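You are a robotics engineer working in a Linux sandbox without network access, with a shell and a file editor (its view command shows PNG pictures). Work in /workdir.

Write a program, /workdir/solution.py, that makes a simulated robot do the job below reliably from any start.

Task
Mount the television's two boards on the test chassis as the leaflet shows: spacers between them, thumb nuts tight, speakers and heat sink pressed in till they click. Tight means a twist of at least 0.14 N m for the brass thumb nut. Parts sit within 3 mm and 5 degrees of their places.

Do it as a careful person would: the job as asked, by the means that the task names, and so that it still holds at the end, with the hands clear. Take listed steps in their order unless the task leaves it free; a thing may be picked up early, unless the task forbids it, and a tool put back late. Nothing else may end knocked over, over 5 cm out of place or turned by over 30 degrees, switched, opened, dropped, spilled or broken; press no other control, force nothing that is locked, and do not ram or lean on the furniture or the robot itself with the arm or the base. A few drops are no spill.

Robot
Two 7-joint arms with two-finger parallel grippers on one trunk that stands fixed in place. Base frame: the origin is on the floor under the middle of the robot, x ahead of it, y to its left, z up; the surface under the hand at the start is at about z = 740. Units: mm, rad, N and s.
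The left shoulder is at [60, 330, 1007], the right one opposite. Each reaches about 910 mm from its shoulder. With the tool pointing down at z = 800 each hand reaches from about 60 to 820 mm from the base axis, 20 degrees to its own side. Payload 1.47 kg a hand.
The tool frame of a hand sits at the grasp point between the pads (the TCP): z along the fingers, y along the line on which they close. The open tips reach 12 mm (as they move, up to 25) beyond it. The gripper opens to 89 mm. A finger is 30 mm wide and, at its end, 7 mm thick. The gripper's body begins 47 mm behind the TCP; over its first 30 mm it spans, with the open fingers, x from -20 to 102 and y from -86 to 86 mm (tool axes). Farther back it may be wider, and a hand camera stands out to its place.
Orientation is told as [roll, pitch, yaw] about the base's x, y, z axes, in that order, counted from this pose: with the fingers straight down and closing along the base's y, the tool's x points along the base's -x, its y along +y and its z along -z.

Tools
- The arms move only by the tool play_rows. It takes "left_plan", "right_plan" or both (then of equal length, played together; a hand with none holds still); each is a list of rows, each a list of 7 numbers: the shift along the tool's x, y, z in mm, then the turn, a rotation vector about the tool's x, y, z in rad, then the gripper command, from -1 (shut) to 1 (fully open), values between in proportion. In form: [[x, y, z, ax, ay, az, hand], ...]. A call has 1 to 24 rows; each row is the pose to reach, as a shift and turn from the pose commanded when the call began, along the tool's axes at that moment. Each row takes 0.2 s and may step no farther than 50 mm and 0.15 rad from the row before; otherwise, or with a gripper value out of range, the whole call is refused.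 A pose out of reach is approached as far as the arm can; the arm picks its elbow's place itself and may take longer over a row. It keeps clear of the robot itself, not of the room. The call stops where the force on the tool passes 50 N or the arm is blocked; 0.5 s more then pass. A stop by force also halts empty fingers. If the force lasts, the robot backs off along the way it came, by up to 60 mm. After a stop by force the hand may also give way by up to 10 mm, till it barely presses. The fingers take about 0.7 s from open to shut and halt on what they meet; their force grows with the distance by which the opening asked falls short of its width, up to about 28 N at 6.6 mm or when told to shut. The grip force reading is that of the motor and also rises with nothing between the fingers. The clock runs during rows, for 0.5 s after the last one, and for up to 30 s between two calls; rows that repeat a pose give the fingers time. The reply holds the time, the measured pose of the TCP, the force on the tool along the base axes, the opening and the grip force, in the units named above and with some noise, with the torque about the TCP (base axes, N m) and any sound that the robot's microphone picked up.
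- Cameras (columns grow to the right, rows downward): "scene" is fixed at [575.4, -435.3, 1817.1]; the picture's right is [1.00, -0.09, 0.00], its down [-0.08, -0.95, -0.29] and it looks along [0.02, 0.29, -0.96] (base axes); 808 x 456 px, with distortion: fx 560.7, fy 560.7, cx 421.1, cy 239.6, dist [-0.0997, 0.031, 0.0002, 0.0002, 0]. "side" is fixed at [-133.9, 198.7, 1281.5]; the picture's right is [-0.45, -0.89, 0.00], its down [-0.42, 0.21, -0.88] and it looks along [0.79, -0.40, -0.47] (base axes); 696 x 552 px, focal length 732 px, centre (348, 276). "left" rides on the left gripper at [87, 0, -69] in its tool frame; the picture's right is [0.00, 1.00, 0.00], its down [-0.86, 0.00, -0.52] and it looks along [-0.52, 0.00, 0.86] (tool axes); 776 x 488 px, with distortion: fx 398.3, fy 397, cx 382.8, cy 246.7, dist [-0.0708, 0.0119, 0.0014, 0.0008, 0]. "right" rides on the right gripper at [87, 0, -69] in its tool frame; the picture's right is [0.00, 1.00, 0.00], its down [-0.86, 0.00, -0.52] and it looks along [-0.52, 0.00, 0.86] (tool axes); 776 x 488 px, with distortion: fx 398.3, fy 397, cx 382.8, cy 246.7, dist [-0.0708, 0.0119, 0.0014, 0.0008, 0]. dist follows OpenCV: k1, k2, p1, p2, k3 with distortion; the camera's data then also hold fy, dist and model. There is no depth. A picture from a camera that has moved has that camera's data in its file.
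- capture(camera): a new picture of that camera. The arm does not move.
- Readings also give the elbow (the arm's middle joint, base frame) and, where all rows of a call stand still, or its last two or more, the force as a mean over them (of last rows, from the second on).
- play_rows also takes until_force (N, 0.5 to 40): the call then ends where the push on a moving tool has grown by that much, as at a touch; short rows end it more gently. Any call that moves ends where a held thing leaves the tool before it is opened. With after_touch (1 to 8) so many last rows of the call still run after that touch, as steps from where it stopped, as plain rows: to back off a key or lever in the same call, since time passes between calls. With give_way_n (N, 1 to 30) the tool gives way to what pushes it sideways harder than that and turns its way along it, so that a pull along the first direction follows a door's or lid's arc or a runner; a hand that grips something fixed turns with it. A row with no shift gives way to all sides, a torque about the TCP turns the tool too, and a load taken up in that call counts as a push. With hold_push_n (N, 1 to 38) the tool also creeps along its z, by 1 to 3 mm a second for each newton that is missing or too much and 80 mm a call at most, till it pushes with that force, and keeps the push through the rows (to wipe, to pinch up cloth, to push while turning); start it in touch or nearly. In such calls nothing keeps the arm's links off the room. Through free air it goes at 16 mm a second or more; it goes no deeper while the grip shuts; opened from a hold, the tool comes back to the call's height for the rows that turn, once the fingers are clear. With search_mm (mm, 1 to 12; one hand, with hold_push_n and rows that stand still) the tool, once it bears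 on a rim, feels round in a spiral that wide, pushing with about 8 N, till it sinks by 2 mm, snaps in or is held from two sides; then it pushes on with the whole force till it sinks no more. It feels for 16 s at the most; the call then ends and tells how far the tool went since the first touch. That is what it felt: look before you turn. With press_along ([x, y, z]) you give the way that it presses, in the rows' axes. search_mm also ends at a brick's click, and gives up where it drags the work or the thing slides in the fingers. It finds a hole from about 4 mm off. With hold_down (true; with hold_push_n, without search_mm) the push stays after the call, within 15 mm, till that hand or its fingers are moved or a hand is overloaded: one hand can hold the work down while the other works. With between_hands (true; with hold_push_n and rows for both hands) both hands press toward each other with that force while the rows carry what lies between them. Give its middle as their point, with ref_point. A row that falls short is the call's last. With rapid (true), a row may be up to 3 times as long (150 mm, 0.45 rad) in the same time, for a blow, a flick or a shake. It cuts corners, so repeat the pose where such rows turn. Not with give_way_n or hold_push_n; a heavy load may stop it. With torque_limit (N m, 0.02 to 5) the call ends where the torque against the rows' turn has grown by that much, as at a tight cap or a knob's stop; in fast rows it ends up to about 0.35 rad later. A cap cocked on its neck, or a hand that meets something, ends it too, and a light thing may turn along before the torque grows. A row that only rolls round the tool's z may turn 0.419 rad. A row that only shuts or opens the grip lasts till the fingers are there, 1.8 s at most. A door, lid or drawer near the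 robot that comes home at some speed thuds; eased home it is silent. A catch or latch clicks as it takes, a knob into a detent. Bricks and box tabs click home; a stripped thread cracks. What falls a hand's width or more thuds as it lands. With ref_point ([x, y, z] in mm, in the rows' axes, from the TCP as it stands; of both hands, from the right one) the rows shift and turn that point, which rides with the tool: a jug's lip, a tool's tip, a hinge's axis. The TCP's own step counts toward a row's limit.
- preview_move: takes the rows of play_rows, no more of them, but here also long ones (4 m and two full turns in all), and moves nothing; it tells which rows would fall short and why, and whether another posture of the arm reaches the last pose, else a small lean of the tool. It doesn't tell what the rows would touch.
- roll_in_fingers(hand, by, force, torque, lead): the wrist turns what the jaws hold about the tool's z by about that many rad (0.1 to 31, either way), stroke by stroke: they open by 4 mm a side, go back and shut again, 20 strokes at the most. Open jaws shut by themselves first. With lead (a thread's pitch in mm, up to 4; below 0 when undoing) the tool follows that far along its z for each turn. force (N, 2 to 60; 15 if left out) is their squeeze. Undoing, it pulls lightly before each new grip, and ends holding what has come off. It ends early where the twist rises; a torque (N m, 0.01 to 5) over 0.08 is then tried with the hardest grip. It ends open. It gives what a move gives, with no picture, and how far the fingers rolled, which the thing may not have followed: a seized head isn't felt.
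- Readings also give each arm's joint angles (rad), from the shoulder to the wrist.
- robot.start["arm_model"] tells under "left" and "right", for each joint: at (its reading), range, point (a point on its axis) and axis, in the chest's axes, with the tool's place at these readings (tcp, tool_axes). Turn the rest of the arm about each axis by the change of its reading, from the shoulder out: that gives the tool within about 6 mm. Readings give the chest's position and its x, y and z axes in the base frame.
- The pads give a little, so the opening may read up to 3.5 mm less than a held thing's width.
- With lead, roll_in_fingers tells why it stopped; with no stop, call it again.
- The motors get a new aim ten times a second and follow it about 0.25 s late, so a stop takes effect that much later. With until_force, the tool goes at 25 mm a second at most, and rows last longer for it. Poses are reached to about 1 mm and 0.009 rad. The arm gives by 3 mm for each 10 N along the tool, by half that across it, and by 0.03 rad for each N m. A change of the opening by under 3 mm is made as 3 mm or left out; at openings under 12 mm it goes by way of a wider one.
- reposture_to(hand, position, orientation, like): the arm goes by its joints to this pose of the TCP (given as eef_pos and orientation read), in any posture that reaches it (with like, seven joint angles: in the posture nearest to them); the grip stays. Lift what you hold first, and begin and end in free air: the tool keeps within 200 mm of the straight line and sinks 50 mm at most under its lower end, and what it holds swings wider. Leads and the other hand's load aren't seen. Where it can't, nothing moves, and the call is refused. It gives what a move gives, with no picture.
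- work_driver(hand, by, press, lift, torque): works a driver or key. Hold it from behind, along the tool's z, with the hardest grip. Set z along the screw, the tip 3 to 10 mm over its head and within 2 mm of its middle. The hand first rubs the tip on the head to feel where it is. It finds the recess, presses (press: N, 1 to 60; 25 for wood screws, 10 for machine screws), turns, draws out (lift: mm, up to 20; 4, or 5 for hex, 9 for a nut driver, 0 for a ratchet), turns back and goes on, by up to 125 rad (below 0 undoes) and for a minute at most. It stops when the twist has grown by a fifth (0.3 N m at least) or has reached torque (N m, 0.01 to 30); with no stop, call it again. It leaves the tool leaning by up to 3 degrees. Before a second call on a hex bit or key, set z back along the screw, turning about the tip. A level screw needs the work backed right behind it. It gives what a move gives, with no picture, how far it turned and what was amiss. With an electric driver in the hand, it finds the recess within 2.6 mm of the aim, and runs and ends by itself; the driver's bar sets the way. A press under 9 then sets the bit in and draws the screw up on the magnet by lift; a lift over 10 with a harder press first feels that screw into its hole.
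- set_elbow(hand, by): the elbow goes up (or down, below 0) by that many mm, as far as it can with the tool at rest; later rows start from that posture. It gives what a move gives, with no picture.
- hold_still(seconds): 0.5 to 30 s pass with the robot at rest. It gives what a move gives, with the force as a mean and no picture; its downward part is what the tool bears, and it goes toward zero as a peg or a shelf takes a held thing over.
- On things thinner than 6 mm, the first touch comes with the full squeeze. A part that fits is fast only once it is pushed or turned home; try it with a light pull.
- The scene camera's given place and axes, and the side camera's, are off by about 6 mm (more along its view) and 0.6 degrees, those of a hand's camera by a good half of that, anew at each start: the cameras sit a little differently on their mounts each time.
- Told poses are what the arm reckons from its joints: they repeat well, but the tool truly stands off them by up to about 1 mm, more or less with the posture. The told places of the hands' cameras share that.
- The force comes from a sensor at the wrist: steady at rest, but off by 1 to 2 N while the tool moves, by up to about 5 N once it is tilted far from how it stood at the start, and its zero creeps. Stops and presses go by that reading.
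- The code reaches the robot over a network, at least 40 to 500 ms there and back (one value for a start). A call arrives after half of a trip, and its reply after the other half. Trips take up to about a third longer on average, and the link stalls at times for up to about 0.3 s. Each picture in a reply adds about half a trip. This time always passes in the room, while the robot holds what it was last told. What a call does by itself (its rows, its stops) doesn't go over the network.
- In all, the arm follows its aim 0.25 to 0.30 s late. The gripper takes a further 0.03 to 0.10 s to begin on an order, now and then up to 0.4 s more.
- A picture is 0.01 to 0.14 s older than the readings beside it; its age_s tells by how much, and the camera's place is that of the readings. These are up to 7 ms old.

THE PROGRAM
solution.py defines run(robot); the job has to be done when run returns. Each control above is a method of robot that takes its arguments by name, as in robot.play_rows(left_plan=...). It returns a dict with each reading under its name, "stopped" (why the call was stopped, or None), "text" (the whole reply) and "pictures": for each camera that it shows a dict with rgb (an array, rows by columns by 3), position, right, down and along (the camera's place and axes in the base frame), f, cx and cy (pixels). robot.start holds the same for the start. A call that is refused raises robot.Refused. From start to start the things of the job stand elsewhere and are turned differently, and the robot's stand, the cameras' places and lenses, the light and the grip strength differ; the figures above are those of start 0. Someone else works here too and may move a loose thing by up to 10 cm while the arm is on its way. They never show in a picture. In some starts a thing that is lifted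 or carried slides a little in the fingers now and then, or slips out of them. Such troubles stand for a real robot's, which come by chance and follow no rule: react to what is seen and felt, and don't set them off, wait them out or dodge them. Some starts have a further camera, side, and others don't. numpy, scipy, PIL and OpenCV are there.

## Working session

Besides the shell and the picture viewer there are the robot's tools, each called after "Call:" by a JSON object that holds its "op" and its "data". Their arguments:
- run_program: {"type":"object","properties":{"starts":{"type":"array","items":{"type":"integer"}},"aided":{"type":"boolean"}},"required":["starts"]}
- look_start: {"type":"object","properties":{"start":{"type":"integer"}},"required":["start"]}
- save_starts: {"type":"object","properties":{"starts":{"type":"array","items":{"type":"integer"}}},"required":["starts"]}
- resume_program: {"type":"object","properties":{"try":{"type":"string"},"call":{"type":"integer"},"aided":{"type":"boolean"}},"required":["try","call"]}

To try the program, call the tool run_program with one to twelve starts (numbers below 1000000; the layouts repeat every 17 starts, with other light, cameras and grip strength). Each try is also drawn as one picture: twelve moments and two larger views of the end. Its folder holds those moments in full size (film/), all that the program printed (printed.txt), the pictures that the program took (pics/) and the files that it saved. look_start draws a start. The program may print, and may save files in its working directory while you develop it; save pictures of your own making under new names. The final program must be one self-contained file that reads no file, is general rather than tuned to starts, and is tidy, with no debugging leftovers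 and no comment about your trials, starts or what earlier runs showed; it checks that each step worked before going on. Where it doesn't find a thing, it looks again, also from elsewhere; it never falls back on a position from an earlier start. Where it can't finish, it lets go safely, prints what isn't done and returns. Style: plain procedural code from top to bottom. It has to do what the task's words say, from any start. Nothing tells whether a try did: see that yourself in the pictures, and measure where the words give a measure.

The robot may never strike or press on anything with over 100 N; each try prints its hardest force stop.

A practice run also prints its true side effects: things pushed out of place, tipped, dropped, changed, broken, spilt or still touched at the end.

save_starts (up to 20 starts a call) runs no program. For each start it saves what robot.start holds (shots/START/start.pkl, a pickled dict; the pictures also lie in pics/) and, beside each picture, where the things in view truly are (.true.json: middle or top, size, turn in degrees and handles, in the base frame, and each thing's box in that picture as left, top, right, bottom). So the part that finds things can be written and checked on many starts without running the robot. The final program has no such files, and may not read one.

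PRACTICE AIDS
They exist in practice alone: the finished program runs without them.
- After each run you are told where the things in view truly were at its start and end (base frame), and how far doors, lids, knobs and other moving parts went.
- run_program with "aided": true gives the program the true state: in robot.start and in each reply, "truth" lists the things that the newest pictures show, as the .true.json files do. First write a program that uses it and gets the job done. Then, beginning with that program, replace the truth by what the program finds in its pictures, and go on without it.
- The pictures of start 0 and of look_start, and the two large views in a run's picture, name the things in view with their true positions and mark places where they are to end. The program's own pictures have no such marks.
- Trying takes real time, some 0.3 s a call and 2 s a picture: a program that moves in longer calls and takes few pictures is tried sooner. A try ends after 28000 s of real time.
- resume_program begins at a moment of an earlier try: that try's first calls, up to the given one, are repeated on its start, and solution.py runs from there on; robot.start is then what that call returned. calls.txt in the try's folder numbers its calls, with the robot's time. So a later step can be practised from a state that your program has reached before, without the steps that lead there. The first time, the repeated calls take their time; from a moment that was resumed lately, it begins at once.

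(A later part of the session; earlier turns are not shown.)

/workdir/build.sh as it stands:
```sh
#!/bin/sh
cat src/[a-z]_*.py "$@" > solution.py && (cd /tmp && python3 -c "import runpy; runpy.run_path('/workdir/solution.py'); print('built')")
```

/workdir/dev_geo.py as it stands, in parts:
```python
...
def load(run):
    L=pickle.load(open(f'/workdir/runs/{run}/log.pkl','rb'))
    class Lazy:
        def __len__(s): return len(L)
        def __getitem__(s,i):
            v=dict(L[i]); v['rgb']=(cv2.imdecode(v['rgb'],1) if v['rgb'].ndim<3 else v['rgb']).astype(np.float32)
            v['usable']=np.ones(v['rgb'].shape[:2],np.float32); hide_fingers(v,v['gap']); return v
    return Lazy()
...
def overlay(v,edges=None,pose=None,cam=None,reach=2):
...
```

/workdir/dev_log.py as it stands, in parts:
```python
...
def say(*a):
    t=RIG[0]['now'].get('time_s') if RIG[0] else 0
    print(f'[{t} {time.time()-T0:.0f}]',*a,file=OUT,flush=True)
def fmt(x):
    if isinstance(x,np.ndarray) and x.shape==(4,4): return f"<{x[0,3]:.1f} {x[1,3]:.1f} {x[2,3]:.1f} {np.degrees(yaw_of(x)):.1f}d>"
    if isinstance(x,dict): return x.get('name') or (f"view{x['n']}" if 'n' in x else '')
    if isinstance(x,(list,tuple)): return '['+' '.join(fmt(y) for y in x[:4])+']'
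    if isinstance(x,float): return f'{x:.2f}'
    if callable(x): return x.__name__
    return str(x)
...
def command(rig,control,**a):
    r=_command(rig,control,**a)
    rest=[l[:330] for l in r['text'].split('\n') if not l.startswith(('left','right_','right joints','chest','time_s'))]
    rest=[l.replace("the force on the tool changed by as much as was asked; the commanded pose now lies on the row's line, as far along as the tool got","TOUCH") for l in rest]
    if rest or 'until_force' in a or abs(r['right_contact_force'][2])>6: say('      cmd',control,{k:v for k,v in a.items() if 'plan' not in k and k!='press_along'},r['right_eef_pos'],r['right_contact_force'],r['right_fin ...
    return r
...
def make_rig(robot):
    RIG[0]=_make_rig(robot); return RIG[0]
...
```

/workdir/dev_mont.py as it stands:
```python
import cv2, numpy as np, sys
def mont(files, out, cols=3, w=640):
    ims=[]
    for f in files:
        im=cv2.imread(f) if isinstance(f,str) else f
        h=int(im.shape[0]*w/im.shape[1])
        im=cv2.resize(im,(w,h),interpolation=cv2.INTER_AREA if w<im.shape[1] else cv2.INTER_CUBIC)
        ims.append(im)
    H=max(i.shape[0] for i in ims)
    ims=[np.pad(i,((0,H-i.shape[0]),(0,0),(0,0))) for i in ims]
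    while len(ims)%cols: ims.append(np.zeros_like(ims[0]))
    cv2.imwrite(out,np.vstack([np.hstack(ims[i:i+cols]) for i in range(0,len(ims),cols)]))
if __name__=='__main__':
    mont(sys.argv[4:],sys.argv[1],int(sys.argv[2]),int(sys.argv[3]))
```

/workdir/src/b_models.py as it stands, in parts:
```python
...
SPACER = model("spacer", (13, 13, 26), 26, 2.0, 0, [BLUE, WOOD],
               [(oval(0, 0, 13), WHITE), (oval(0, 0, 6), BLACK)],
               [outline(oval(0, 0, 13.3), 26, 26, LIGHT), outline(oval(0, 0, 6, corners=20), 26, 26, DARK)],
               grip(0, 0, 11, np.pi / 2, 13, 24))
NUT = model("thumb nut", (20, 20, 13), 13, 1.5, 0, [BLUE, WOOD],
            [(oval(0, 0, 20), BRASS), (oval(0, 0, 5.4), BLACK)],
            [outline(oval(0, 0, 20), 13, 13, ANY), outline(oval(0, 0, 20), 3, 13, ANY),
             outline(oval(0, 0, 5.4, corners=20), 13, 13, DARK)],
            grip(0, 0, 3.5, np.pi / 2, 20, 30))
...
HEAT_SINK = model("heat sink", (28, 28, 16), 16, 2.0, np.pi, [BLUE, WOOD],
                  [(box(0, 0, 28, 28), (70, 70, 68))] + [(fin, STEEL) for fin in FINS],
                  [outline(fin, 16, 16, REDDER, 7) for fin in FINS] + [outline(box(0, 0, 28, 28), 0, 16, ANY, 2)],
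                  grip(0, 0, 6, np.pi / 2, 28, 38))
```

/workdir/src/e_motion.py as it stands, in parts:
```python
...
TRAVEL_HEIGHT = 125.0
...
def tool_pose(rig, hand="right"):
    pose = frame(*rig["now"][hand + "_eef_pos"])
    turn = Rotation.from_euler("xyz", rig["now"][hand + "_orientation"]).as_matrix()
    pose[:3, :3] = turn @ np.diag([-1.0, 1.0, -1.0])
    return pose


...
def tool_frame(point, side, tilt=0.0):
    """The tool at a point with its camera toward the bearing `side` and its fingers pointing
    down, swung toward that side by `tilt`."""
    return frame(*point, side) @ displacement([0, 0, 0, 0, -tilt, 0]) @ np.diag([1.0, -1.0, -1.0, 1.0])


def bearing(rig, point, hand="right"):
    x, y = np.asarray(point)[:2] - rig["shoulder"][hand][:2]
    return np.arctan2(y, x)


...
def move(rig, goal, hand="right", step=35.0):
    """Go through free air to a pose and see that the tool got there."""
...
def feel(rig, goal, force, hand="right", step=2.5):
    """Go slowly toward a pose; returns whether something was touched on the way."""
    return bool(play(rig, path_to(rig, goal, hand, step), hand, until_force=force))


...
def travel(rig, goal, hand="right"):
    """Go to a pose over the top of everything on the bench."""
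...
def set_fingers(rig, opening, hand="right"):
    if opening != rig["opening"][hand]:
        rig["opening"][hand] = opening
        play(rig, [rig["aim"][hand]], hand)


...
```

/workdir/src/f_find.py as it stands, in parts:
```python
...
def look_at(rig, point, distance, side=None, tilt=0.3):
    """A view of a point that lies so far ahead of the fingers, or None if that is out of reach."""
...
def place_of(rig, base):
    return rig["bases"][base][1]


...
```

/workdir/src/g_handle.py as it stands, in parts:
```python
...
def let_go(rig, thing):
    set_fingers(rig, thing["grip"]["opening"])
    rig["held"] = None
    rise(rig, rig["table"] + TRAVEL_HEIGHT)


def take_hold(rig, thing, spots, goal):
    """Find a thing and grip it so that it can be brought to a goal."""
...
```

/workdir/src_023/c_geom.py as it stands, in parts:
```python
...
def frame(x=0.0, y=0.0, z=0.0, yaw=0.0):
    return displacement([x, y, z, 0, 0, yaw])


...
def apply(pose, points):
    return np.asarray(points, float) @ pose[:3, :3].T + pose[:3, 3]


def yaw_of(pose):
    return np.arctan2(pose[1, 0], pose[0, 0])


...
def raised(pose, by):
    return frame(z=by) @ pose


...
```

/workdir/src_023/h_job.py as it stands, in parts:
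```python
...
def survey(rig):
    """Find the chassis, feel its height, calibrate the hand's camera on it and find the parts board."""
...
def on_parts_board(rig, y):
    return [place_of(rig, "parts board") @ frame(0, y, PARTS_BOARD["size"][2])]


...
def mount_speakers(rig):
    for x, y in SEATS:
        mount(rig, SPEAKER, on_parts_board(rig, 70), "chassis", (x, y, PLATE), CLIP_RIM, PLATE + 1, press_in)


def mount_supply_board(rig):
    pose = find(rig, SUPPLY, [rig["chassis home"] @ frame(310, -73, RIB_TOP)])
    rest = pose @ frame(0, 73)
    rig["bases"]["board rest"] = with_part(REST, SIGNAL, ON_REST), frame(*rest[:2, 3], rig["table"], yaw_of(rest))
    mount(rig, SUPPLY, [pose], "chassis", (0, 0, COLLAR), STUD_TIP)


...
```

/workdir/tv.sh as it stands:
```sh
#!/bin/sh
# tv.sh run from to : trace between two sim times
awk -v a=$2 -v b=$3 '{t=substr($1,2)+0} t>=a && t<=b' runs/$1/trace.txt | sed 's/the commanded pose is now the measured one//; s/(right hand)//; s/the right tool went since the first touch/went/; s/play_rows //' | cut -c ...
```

```bash
cd /workdir && cp -r src src_024
cat > dev_ev.py <<'E'
import re,sys,glob
for d in sorted(glob.glob(f'runs/{sys.argv[1]}*')):
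    T=open(d+'/trace.txt').read().split('\n'); out=[]; cur=''; n={}; search=0; miss=0
    for l in T:
        m=re.match(r'\[([\d.]+) \d+\]\s+(.*)',l)
        if not m: continue
        t,x=round(float(m[1])),m[2]
        if re.match(r'(mount|slide)  .*\.\.\.$',x): cur=x.split()[1][:7]; n={}
        for k in ('take_hold','set_in','find'):
            if x.startswith(k) and x.endswith('...'):
                n[k]=n.get(k,0)+1
                if n[k]>1 and not (k=='find' and x.split()[1] in ('supply','parts')): out.append(f'{t}:{cur}:{k}#{n[k]}')
        if 'left the tool' in x: out.append(f'{t}:{cur}:SLIP')
        if x.startswith('measure') and x.endswith('None'): out.append(f'{t}:None({x.split()[1]} {x.split()[2][:5]})')
        if x.startswith('measure_freely'): out.append(f'{t}:freely')
        if x.startswith('put_back') and x.endswith('...'): out.append(f'{t}:{cur}:PUTBACK')
        if x.startswith('sits') and x.endswith('False'): out.append(f'{t}:{cur}:NOTSITS')
        if 'search_mm' in x: search+=1; out+= [f'{t}:{cur}:search({x.split("stopped in row 3 : ")[-1][:25]})'] if 'it sank' not in x else []
        if x.startswith('miss'): miss+=1
        if "'until_force': 6" in x and 'TOUCH' in x: out.append(f'{t}:{cur}:touch')
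        if 'heard' in x and 'snap' not in x: out.append(f'{t}:{x[x.index("heard"):][:30]}')
        if x.startswith('inhand'):
            v=[float(a) for a in re.findall(r'-?\d+\.?\d*',x[x.index('['):])]
            if max(map(abs,v[:3]))>2.2 or max(map(abs,v[3:]))>25: out.append(f'{t}:{cur}:inhand{v}')
    print(d[5:],f'search {search} miss {miss}',' '.join(out[:28]))
E
python3 dev_ev.py 024
```

```text
024_start17 search 9 miss 26 79:speaker:search(cmd play_rows {'hold_push) 302:None(view34 space) 302:None(view34 space) 302:None(view34 space)
024_start18 search 7 miss 28 1342:chassis:take_hold#2 1354:chassis:take_hold#3
024_start19 search 4 miss 32 8:None(view0 chass) 11:None(view1 chass) 365:None(view43 chass)
024_start20 search 2 miss 25 7:None(view0 chass) 55:speaker:touch 57:speaker:find#2 67:speaker:touch 68:speaker:find#3 188:supply:inhand[1.3, -0.3, -3.8, 0.8, -3.0, 12.3] 392:None(view45 chass)
024_start21 search 2 miss 29 636:None(view51 thumb) 636:None([view50 view5) 636:freely 636:thumb:find#2 1379:chassis:take_hold#2
024_start23 search 2 miss 18 8:None(view0 chass) 768:thumb:inhand[-0.1, 0.0, -5.9, 0.0, 0.0, -0.0] 1251:thumb:SLIP 1254:thumb:take_hold#2 1254:thumb:find#2 1262:None(view63 thumb) 1262:None([view62 view6) 1262:freely 1262:thumb:find#3 1275:None(view65 thumb) 1275:None([view64 view6) 1275:freely 1275:thumb:find#4 1298:thumb:find#5 1316:thumb:find#6 1324:None(view71 thumb) 1324:None([view70 view7) 1324:freely 1324:thumb:find#7 1330:None(view72 thumb) 1330:None(view72 thumb) 1330:None(view72 thumb) 1330:None(view72 thumb) 1330:None(view72 thumb) 1330:None(view72 thumb) 1332:None(view73 thumb) 1332:None(view73 thumb) 1332:None(view73 thumb)
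024_start24 search 10 miss 32 1352:chassis:take_hold#2
024_start25 search 7 miss 36 1330:chassis:take_hold#2 1342:chassis:take_hold#3
024_start26 search 2 miss 31 428:None(view42 thumb) 428:None([view41 view4) 428:freely 428:thumb:find#2 1439:chassis:take_hold#2 1454:chassis:take_hold#3
024_start27 search 11 miss 26 722:thumb:find#2 1472:heat:search(cmd play_rows {'hold_push)
024_start28 search 6 miss 34 7:None(view0 chass) 299:None(view34 space) 299:None(view34 space) 299:None(view34 space) 299:None(view34 space) 657:thumb:search(cmd play_rows {'hold_push) 1107:thumb:search(cmd play_rows {'hold_push) 1354:chassis:take_hold#2 1366:chassis:take_hold#3
024_start31 search 10 miss 25 8:None(view0 chass) 13:None(view1 chass) 76:speaker:SLIP 78:speaker:take_hold#2 78:speaker:find#2 92:speaker:set_in#2 226:supply:inhand[-0.7, -1.1, -2.8, -1.3, 0.3, 9.8] 966:None(view60 thumb) 966:None([view59 view6) 966:freely 966:thumb:find#2 1497:heat:search(cmd play_rows {'hold_push)
```

```bash
cd /workdir && ./tv.sh 024_start18 1325 1400 170 | grep -v " fit "; echo; ./tv.sh 024_start31 60 125 170 | grep -v " fit \|match_"; echo; ./tv.sh 024_start23 1240 1255 170 | grep -v " fit \|match_"; grep -h "miss" runs/024_start1[89]/trace.txt | cut -c1-150 | head -24
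```

```text
[1329.5 1799]   measure view70 signal board <618.9 -45.2 785.3 -38.9d> -> <617.8 -46.2 785.8 -38.6d>
[1333.8 1801]       cmd {'until_force': 6} [592.5, -46.8, 819.1] [0.3, -0.3, 0.2] 26.0 []
[1334.9 1803]   take_hold  signal board [<618.9 -45.2 785.3 -38.9d>] <676.5 6.6 785.3 -39.5d> -> None
[1338.3 1817]       cmd {'until_force': 25} [634.0, -9.8, 818.9] [4.6, 1.3, -0.3] 14.1 ['stopped in row 14 : TOUCH']
[1341.0 1821]       miss 3 <634.1 -9.8 865.3 -39.5d> [-1.5  1.9 -0.3] [-0.6 -1.  -0.9] [0.756, 0.665, -0.178, 1.473, -0.351, 0.937, 1.508]
[1341.8 1825]   measure view71 chassis <659.9 -9.1 740.3 -39.3d> -> <660.4 -8.0 740.3 -39.6d>
[1341.8 1825] take_hold  signal board [<660.4 -8.0 785.3 -39.6d>] <676.5 6.6 785.3 -39.5d> ...
[1344.4 1828]   measure view72 signal board <660.4 -8.0 785.3 -39.6d> -> <659.7 -8.3 786.0 -39.5d>
[1348.3 1830]       cmd {'until_force': 6} [634.8, -8.3, 819.5] [0.0, -0.2, 0.1] 25.2 []
[1349.6 1833]   take_hold  signal board [<660.4 -8.0 785.3 -39.6d>] <676.5 6.6 785.3 -39.5d> -> None
[1350.8 1837]       cmd {'until_force': 25} [637.1, -6.5, 819.0] [6.2, 3.2, 0.0] 14.1 ['stopped in row 3 : TOUCH']
[1353.5 1842]       miss 3 <637.1 -6.5 865.3 -39.4d> [ 0.1  3.4 -1.6] [ 1.2 -7.  -0.5] [0.75, 0.675, -0.176, 1.45, -0.339, 0.948, 1.494]
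[1354.3 1845]   measure view73 chassis <663.1 -5.6 740.3 -39.6d> -> <663.4 -5.2 740.3 -39.8d>
[1354.3 1845] take_hold  signal board [<663.4 -5.2 785.3 -39.8d>] <676.5 6.6 785.3 -39.5d> ...
[1357.0 1849]   measure view74 signal board <663.4 -5.2 785.3 -39.8d> -> <662.9 -5.5 785.6 -39.5d>
[1360.9 1850]       cmd {'until_force': 6} [638.1, -5.7, 819.1] [0.1, -0.4, 0.3] 25.2 []
[1361.9 1852]   take_hold  signal board [<663.4 -5.2 785.3 -39.8d>] <676.5 6.6 785.3 -39.5d> -> None
[1363.4 1857]       cmd {'until_force': 25} [647.6, 2.2, 818.9] [-11.1, -8.6, 4.4] 14.1 []
[1365.2 1862]       miss 1 <649.2 3.9 818.9 -39.6d> [-0.1  2.4 -0.2] [-4.4 -1.5  2.1] [0.742, 0.815, -0.173, 1.351, -0.325, 0.923, 1.513]
[1366.5 1863]       miss 3 <648.4 3.1 865.3 -39.6d> [-0.1 -3.3  0.1] [11.   2.3 -1.7] [0.744, 0.759, -0.171, 1.314, -0.318, 0.997, 1.477]
[1367.3 1866]   measure view75 chassis <672.5 2.4 740.3 -40.0d> -> <673.1 2.8 740.3 -40.2d>
[1367.3 1866]   slide  chassis <676.5 6.6 740.3 -39.5d> signal board [0 0 45] -> None
[1375.0 1870]       miss 17 <290.0 -399.9 1097.2 -39.8d> [ 1.  -0.8 -1.5] [-4.   2.  -0.8] [0.457, -0.911, -0.403, 2.293, -0.321, 1.714, 0.85]

[60.8 78]   measure view8 speaker <510.3 154.0 748.6 -47.7d> -> <510.1 154.1 748.6 -47.8d>
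[60.8 78]   find  speaker [<525.0 120.0 748.6 -47.7d>] -> <510.1 154.1 748.6 -47.8d>
[67.2 84]   measure view9 speaker <510.1 154.1 748.6 -47.8d> -> <510.1 154.0 748.6 -47.8d>
[71.5 87]       cmd {'until_force': 6} [506.6, 151.2, 782.2] [0.2, -0.3, -0.1] 45.5 []
[72.8 89]   take_hold  speaker [<525.0 120.0 748.6 -47.7d>] <629.9 54.3 749.6 -46.6d> -> None
[74.5 91] set_in  chassis [-122 0 10] 15 ...
[76.2 93]       cmd {} [506.4, 151.0, 865.4] [0.1, -0.3, 0.0] 0.0 ['stopped in row 4 : the held thing left the tool; ']
[77.7 94] take_hold  speaker [<506.4 151.0 748.6 0.0d> <525.0 120.0 748.6 -47.7d>] <629.9 54.3 749.6 -46.6d> ...
[77.7 94] find  speaker [<506.4 151.0 748.6 0.0d> <525.0 120.0 748.6 -47.7d>] ...
[79.2 99]   measure view10 speaker <511.4 149.0 748.6 -47.0d> -> <511.8 148.1 748.6 -46.8d>
[79.2 99]   find  speaker [<506.4 151.0 748.6 0.0d> <525.0 120.0 748.6 -47.7d>] -> <511.8 148.1 748.6 -46.8d>
[84.8 105]   measure view11 speaker <511.8 148.1 748.6 -46.8d> -> <511.7 147.5 748.6 -46.9d>
[89.0 108]       cmd {'until_force': 6} [508.1, 144.4, 782.3] [0.2, 0.0, 0.0] 45.9 []
[90.6 110]   take_hold  speaker [<506.4 151.0 748.6 0.0d> <525.0 120.0 748.6 -47.7d>] <629.9 54.3 749.6 -46.6d> -> None
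[92.3 112] set_in  chassis [-122 0 10] 15 ...
[96.4 119]   inhand speaker view12 [-0.3 -0.8  0.4] [0.2 1.3 0.6]
[96.4 120]   measure view12 chassis <713.7 -34.4 740.6 -46.6d> -> <714.0 -34.5 740.6 -46.6d>
[101.3 125]       cmd {'until_force': 5} [627.1, 51.8, 791.2] [-0.1, -0.3, -0.5] 34.0 []
[104.0 127]       cmd {'until_force': 3} [627.6, 51.8, 789.2] [-1.2, -1.3, 2.4] 34.0 ['stopped in row 8 : TOUCH']
[104.0 127]   lower  chassis 15 -> True
[114.2 140]       cmd {'hold_push_n': 5, 'search_mm': 4} [624.8, 50.1, 784.7] [0.6, -0.3, 1.6] 34.0 ['went: [-3.2, -2.2, -4.6]', 'stopped in row 3 : it sank and bears aga
[114.2 140]   set_in  chassis [-122 0 10] 15 -> True
[117.4 143] press_in  speaker chassis [-122 0 9] ...
[117.4 145]   measure view13 chassis <714.0 -34.5 740.6 -46.6d> -> <713.6 -35.5 740.6 -46.2d>

[1241.3 1589]   measure view61 thumb nut <444.3 -10.1 748.1 -33.0d> -> <443.6 -10.6 748.1 -33.0d>
[1246.4 1592]       cmd {'until_force': 6} [443.9, -10.9, 776.0] [-0.7, -0.9, -0.5] 29.3 []
[1247.8 1593]   take_hold  thumb nut [<434.7 44.7 748.1 -44.5d>] <673.1 -202.3 787.1 -38.6d> -> None
[1249.7 1595] set_in  chassis [72 -47 52] 62 ...
[1250.7 1596]       cmd {} [443.3, -10.5, 797.3] [-0.4, -0.8, -0.3] 0.0 ['stopped in row 1 : the held thing left the tool; ']
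[1254.4 1598] take_hold  thumb nut [<443.3 -10.5 748.1 0.0d> <434.7 44.7 748.1 -44.5d>] <673.1 -202.3 787.1 -38.6d> ...
[1254.4 1598] find  thumb nut [<443.3 -10.5 748.1 0.0d> <434.7 44.7 748.1 -44.5d>] ...
[76.1 100]       miss 4 <582.1 84.3 792.6 50.5d> [ 0.3  0.  -4.8] [-0. -0.  0.] [0.52, 0.885, 0.232, 1.243, -0.211, 1.037, -0.103]
[77.3 102]       miss 3 <582.1 84.3 791.1 50.5d> [ 0.4  0.1 -6.2] [-0.  2.  0.] [0.52, 0.885, 0.232, 1.244, -0.211, 1.033, -0.103]
[78.9 104]       miss 4 <582.1 84.3 789.6 50.5d> [ 0.7  0.5 -7.6] [ 7. -0.  2.] [0.517, 0.89, 0.236, 1.236, -0.208, 1.04, -0.106]
[80.3 106]       miss 4 <582.1 84.3 788.1 50.5d> [ 0.4  1.4 -8. ] [1. 3. 4.] [0.518, 0.888, 0.23, 1.243, -0.211, 1.031, -0.101]
[81.8 107]       miss 4 <582.8 84.0 865.3 50.4d> [-1.5 -0.9 13.6] [ 3.5 -1.5  2. ] [0.517, 0.81, 0.244, 1.213, -0.194, 1.14, -0.112]
[106.3 141]       miss 5 <767.0 -75.1 799.0 50.5d> [-0.5  0.6 -1.5] [-4.2  2.2 -3.7] [0.175, 1.089, 0.272, 0.942, -0.12, 0.922, -0.545]
[124.4 166]       miss 4 <775.4 -64.7 796.1 50.4d> [ 1.5  0.4 -4.7] [ 2. 12. -0.] [0.176, 1.11, 0.283, 0.923, -0.103, 0.871, -0.552]
[125.7 170]       miss 3 <775.4 -64.7 794.6 50.4d> [ 2.1  0.5 -5.9] [1.4 5.  1.9] [0.18, 1.119, 0.279, 0.906, -0.103, 0.885, -0.548]
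[127.1 172]       miss 4 <775.4 -64.7 793.1 50.4d> [ 2.7  0.5 -7.1] [-0.3  8.   1. ] [0.18, 1.117, 0.279, 0.911, -0.103, 0.878, -0.548]
[129.1 174]       miss 4 <775.4 -64.7 791.6 50.4d> [ 2.7  1.3 -7.2] [-2. -4. -0.] [0.188, 1.131, 0.274, 0.881, -0.108, 0.899, -0.546]
[130.6 175]       miss 4 <776.1 -64.9 865.3 50.4d> [-5.4 -1.5 12.8] [ 6.1 -5.  -3.8] [0.187, 1.056, 0.281, 0.866, -0.099, 0.997, -0.541]
[181.1 248]       miss 1 <609.1 -56.3 793.0 50.8d> [ 2.8 -0.1 -0.4] [-0.2  9.5 -1.9] [0.052, 0.579, 0.398, 1.997, -0.005, 0.232, -0.534]
[182.5 249]       miss 4 <609.9 -55.4 865.3 50.9d> [-3.7  0.6  1.1] [ -0.1 -14.3  -1. ] [0.012, 0.429, 0.44, 1.983, 0.031, 0.408, -0.531]
[253.6 350]       miss 7 <375.4 51.4 917.6 50.4d> [-1.1  1.2 -0.2] [3.  0.  0.1] [0.215, -0.049, 0.661, 2.339, 0.063, 0.541, -0.049]
[304.8 420]       miss 12 <645.9 -127.6 865.3 51.2d> [-1.6  0.9 -0.5] [-2.   2.   4.4] [-0.061, 0.661, 0.522, 1.496, -0.356, 1.079, -0.351]
[355.1 482]       miss 13 <592.1 -43.4 865.3 -38.9d> [-0.4 -1.4  1.2] [-5.8 -0.   1.4] [0.764, 0.499, -0.136, 1.763, -0.639, 0.857, 1.752]
[380.9 527]       miss 14 <724.1 -341.4 865.3 46.8d> [ 1.1 -1.   0.2] [ 0.6  1.  -2.9] [-0.304, 0.691, 0.333, 1.436, -0.072, 0.913, -0.838]
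[397.2 547]       miss 16 <353.6 30.8 904.6 50.9d> [-1.1 -0.4 -1.4] [-4.3  2.   0.9] [0.12, -0.155, 0.773, 2.457, 0.208, 0.501, -0.15]
[1318.7 1782]       miss 4 <638.3 -25.8 826.8 51.4d> [ 0.6  0.4 -4.5] [-0.  5.  1.] [0.314, 0.785, 0.248, 1.318, -0.199, 1.058, -0.307]
[1320.0 1784]       miss 3 <638.3 -25.8 825.3 51.4d> [ 0.8  0.3 -5.9] [-4.  4.  1.] [0.314, 0.785, 0.248, 1.319, -0.201, 1.054, -0.305]
[1321.2 1786]       miss 3 <638.3 -25.8 823.8 51.4d> [ 0.6  0.2 -6.4] [-0. -1.  1.] [0.318, 0.792, 0.246, 1.309, -0.201, 1.066, -0.307]
[1322.3 1787]       miss 2 <638.5 -25.6 865.3 51.4d> [-0.8 -0.2  8.2] [ 2.  -5.5 -0.5] [0.316, 0.759, 0.251, 1.286, -0.192, 1.126, -0.312]
[1323.2 1788]       miss 1 <638.5 -25.6 865.3 51.4d> [-0.1 -0.2  1.6] [-2.   2.5  0.5] [0.314, 0.745, 0.253, 1.29, -0.188, 1.126, -0.312]
[1341.0 1821]       miss 3 <634.1 -9.8 865.3 -39.5d> [-1.5  1.9 -0.3] [-0.6 -1.  -0.9] [0.756, 0.665, -0.178, 1.473, -0.351, 0.937, 1.508]
```

```bash
cd /workdir && cat > t.py <<'E'
from dev_geo import *
A=load('024_start23'); B=load('024_start21'); C=load('024_start20')
ims=[overlay(v) for v in (A[62],A[63],A[67],B[50],B[51],C[8])]
mont(ims,'/workdir/v/a.png',3,620)
E
python3 t.py;  ./tv.sh 024_start20 45 80 170 | grep -v " fit \|match_"
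```

```text
[46.0 59]   measure view6 speaker <475.7 272.7 748.7 -41.2d> -> <475.6 273.4 748.7 -41.4d>
[46.0 59]   find  speaker [<492.6 241.9 748.7 -41.2d>] -> <475.6 273.4 748.7 -41.4d>
[51.5 65]   measure view7 speaker <475.6 273.4 748.7 -41.4d> -> <475.8 273.8 748.7 -41.3d>
[55.3 69]       cmd {'until_force': 6} [472.9, 270.0, 785.8] [0.3, -0.2, 1.5] 45.5 ['stopped in row 7 : TOUCH']
[56.8 72] find  speaker [<475.6 273.4 748.7 -41.4d> <492.6 241.9 748.7 -41.2d>] ...
[57.9 77]   measure view8 speaker <475.5 274.8 748.7 -41.4d> -> <476.0 274.4 748.7 -41.4d>
[57.9 77]   find  speaker [<475.6 273.4 748.7 -41.4d> <492.6 241.9 748.7 -41.2d>] -> <476.0 274.4 748.7 -41.4d>
[63.1 84]   measure view9 speaker <476.0 274.4 748.7 -41.4d> -> <475.7 273.6 748.7 -41.3d>
[66.8 88]       cmd {'until_force': 6} [473.0, 270.2, 786.0] [-0.2, -0.7, 1.1] 45.5 ['stopped in row 6 : TOUCH']
[68.3 89] find  speaker [<476.0 274.4 748.7 -41.4d> <475.6 273.4 748.7 -41.4d> <492.6 241.9 748.7 -41.2d>] ...
[69.4 91]       miss 2 <450.8 237.9 914.0 55.5d> [-1.6  0.6  0.6] [-5.7 -2.  -4.1] [0.707, 0.611, 0.34, 1.48, -0.278, 0.792, 0.157]
[70.3 97]   measure view10 speaker <475.3 273.7 748.7 -41.4d> -> <475.4 273.8 748.7 -41.3d>
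[70.3 97]   find  speaker [<476.0 274.4 748.7 -41.4d> <475.6 273.4 748.7 -41.4d> <492.6 241.9 748.7 -41.2d>] -> <475.4 273.8 748.7 -41.3d>
[75.8 104]   measure view11 speaker <475.4 273.8 748.7 -41.3d> -> <475.3 273.9 748.7 -41.3d>
[79.1 107]       cmd {'until_force': 6} [471.9, 270.6, 786.5] [0.0, -0.3, 0.5] 45.1 []
```

View /workdir/v/a.png

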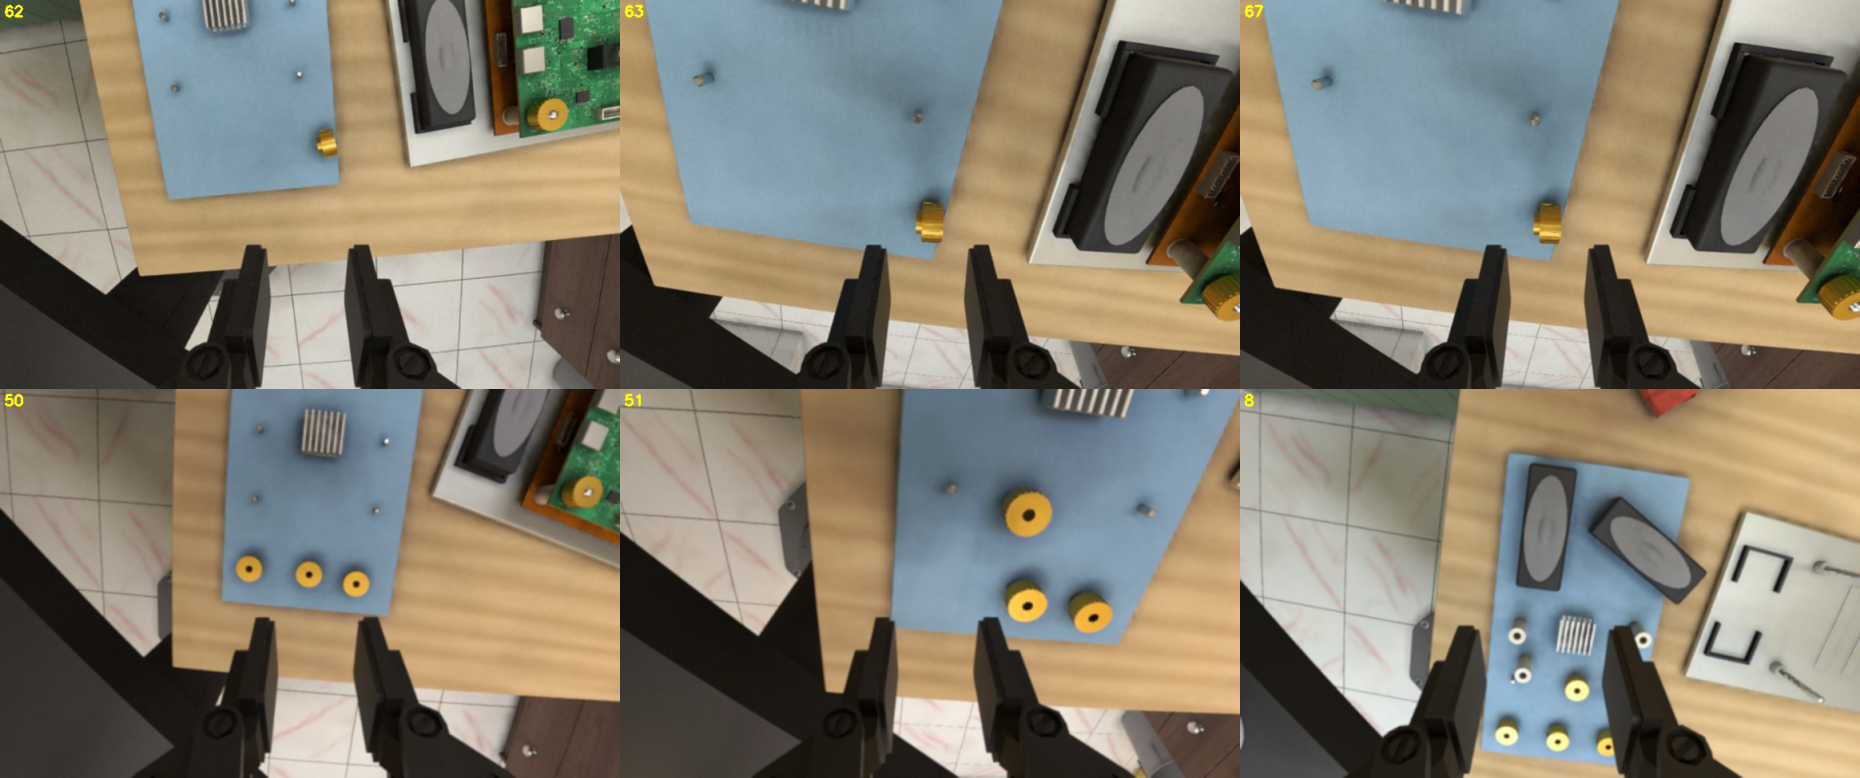

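```bash
cd /workdir
python3 - <<'E'
import pickle
s=pickle.load(open('/workdir/shots/0/start.pkl','rb')); print(s['arm_model']['right']['range'])
E
cat > dev_x1.py <<'E'

def shots(rig,name,tag,near):
    v=look_at(rig,[*near[:2],rig['table']+20],150)
    def tr(): return [t for t in (LASTTRUTH[0] or []) if name in t['name']]
    say('DROP',tag,name,fmt(v),[(t['centre'],t['tilt'],t['yaw']) for t in tr()])
    new=[t for t in tr() if min([np.linalg.norm(np.subtract(t['centre'],c)) for c in KNOWN]+[99])>3]
    if not new: say('LOST',tag); return
    t=min(new,key=lambda t:np.linalg.norm(np.subtract(t['centre'][:2],near[:2]))); c=np.array(t['centre'],float)
    a=look_at(rig,c,100,tilt=0.475); b=look_at(rig,c,80,tilt=0.0)
    t=min(tr(),key=lambda t:np.linalg.norm(np.subtract(t['centre'],c)),default=t); KNOWN.append(t['centre'])
    say('SHOT',tag,name,v['n'],a and a['n'],b and b['n'],t)
LASTTRUTH=[None]; KNOWN=[]
def _run(robot):
    cap=robot.capture
    def capture(**k):
        r=cap(**k); LASTTRUTH[0]=r.get('truth'); 
        if isinstance(LASTTRUTH[0],dict): LASTTRUTH[0]=LASTTRUTH[0].get('things')
        return r
    class R:
        def __getattr__(s,n): return capture if n=='capture' else getattr(robot,n)
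    rig=make_rig(R()); rng=np.random.default_rng(int(abs(robot.start['pictures']['right']['f']*1000)))
    survey(rig); mount_speakers(rig); mount_supply_board(rig)
    B=place_of(rig,'parts board'); C=place_of(rig,'chassis')
    look_at(rig,apply(B,[0,-50,10]),150); KNOWN.extend(t['centre'] for t in LASTTRUTH[0])
    for k,(thing,name) in enumerate([(SPACER,'spacer'),(NUT,'nut')]*4+[(HEAT_SINK,'heat')]):
        try:
            take_hold(rig,thing,on_parts_board(rig,-50),B)
            move(rig,raised(rig['aim']['right'],20),step=5)
            if k<2:
                spot=B@frame(-30+60*k,105,8); tilt=1.13
                tool=tool_frame(apply(spot,[0,0,0]),yaw_of(B)+np.pi/2,tilt)
                held=rig['held']['pose']; c=apply(held,[0,0,thing['size'][2]/2])
                tool=tool@frame(*(-c))
                travel(rig,raised(tool,60)); t=feel(rig,raised(tool,5),4,step=2)
                say('TIP',t,tool_pose(rig)[2,3]-tool[2,3],rig['now']['right_joint angles'],rig['now']['right_torque'])
                robot.capture(camera='scene'); near=spot[:3,3]; let_go(rig,thing)
            else:
                where=[B@frame(rng.uniform(-50,50),rng.uniform(30,110)),B@frame(rng.uniform(60,120),rng.uniform(-80,60)),C@frame(rng.uniform(-100,70),rng.uniform(-50,50))][rng.integers(3)]
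                near=where[:3,3]; tool=tool_frame([*near[:2],rig['table']+TRAVEL_HEIGHT],bearing(rig,near),rng.uniform(0.1,.7))
                travel(rig,tool); rig['held']=None; set_fingers(rig,thing['grip']['opening']); command(rig,'hold_still',seconds=1.5)
            shots(rig,name,k,near)
        except Trouble as t: say('TROUBLE',t); rig['held']=None
E
./build.sh dev_log.py dev_x1.py
```

```text
[[-3.05433, 3.05433], [-2.02458, 2.05949], [-3.05433, 3.05433], [-0.05236, 3.15905], [-3.05433, 3.05433], [-1.65806, 3.10669], [-3.05433, 3.05433]]
built
```

```bash
cd /workdir && ls && cat build.sh && wc -l src/*.py
```

```text
__pycache__
build.sh
dev_ba.py
dev_ba2.py
dev_ba3.py
dev_chgeo.py
dev_ev.py
dev_geo.py
dev_layout.py
dev_lint.py
dev_log.py
dev_mont.py
dev_p.py
dev_run1.py
dev_t1.py
dev_t2.py
dev_t3.py
dev_t4.py
dev_util.py
dev_x1.py
devlib.py
pics
runs
shots
solution.py
src
src_022
src_023
src_024
start0
t.py
t_hand.py
tv.sh
v
#!/bin/sh
cat src/[a-z]_*.py "$@" > solution.py && (cd /tmp && python3 -c "import runpy; runpy.run_path('/workdir/solution.py'); print('built')")
   11 src/a_head.py
  130 src/b_models.py
   41 src/c_geom.py
  235 src/d_vision.py
  163 src/e_motion.py
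   99 src/f_find.py
  230 src/g_handle.py
  125 src/h_job.py
 1034 total
```

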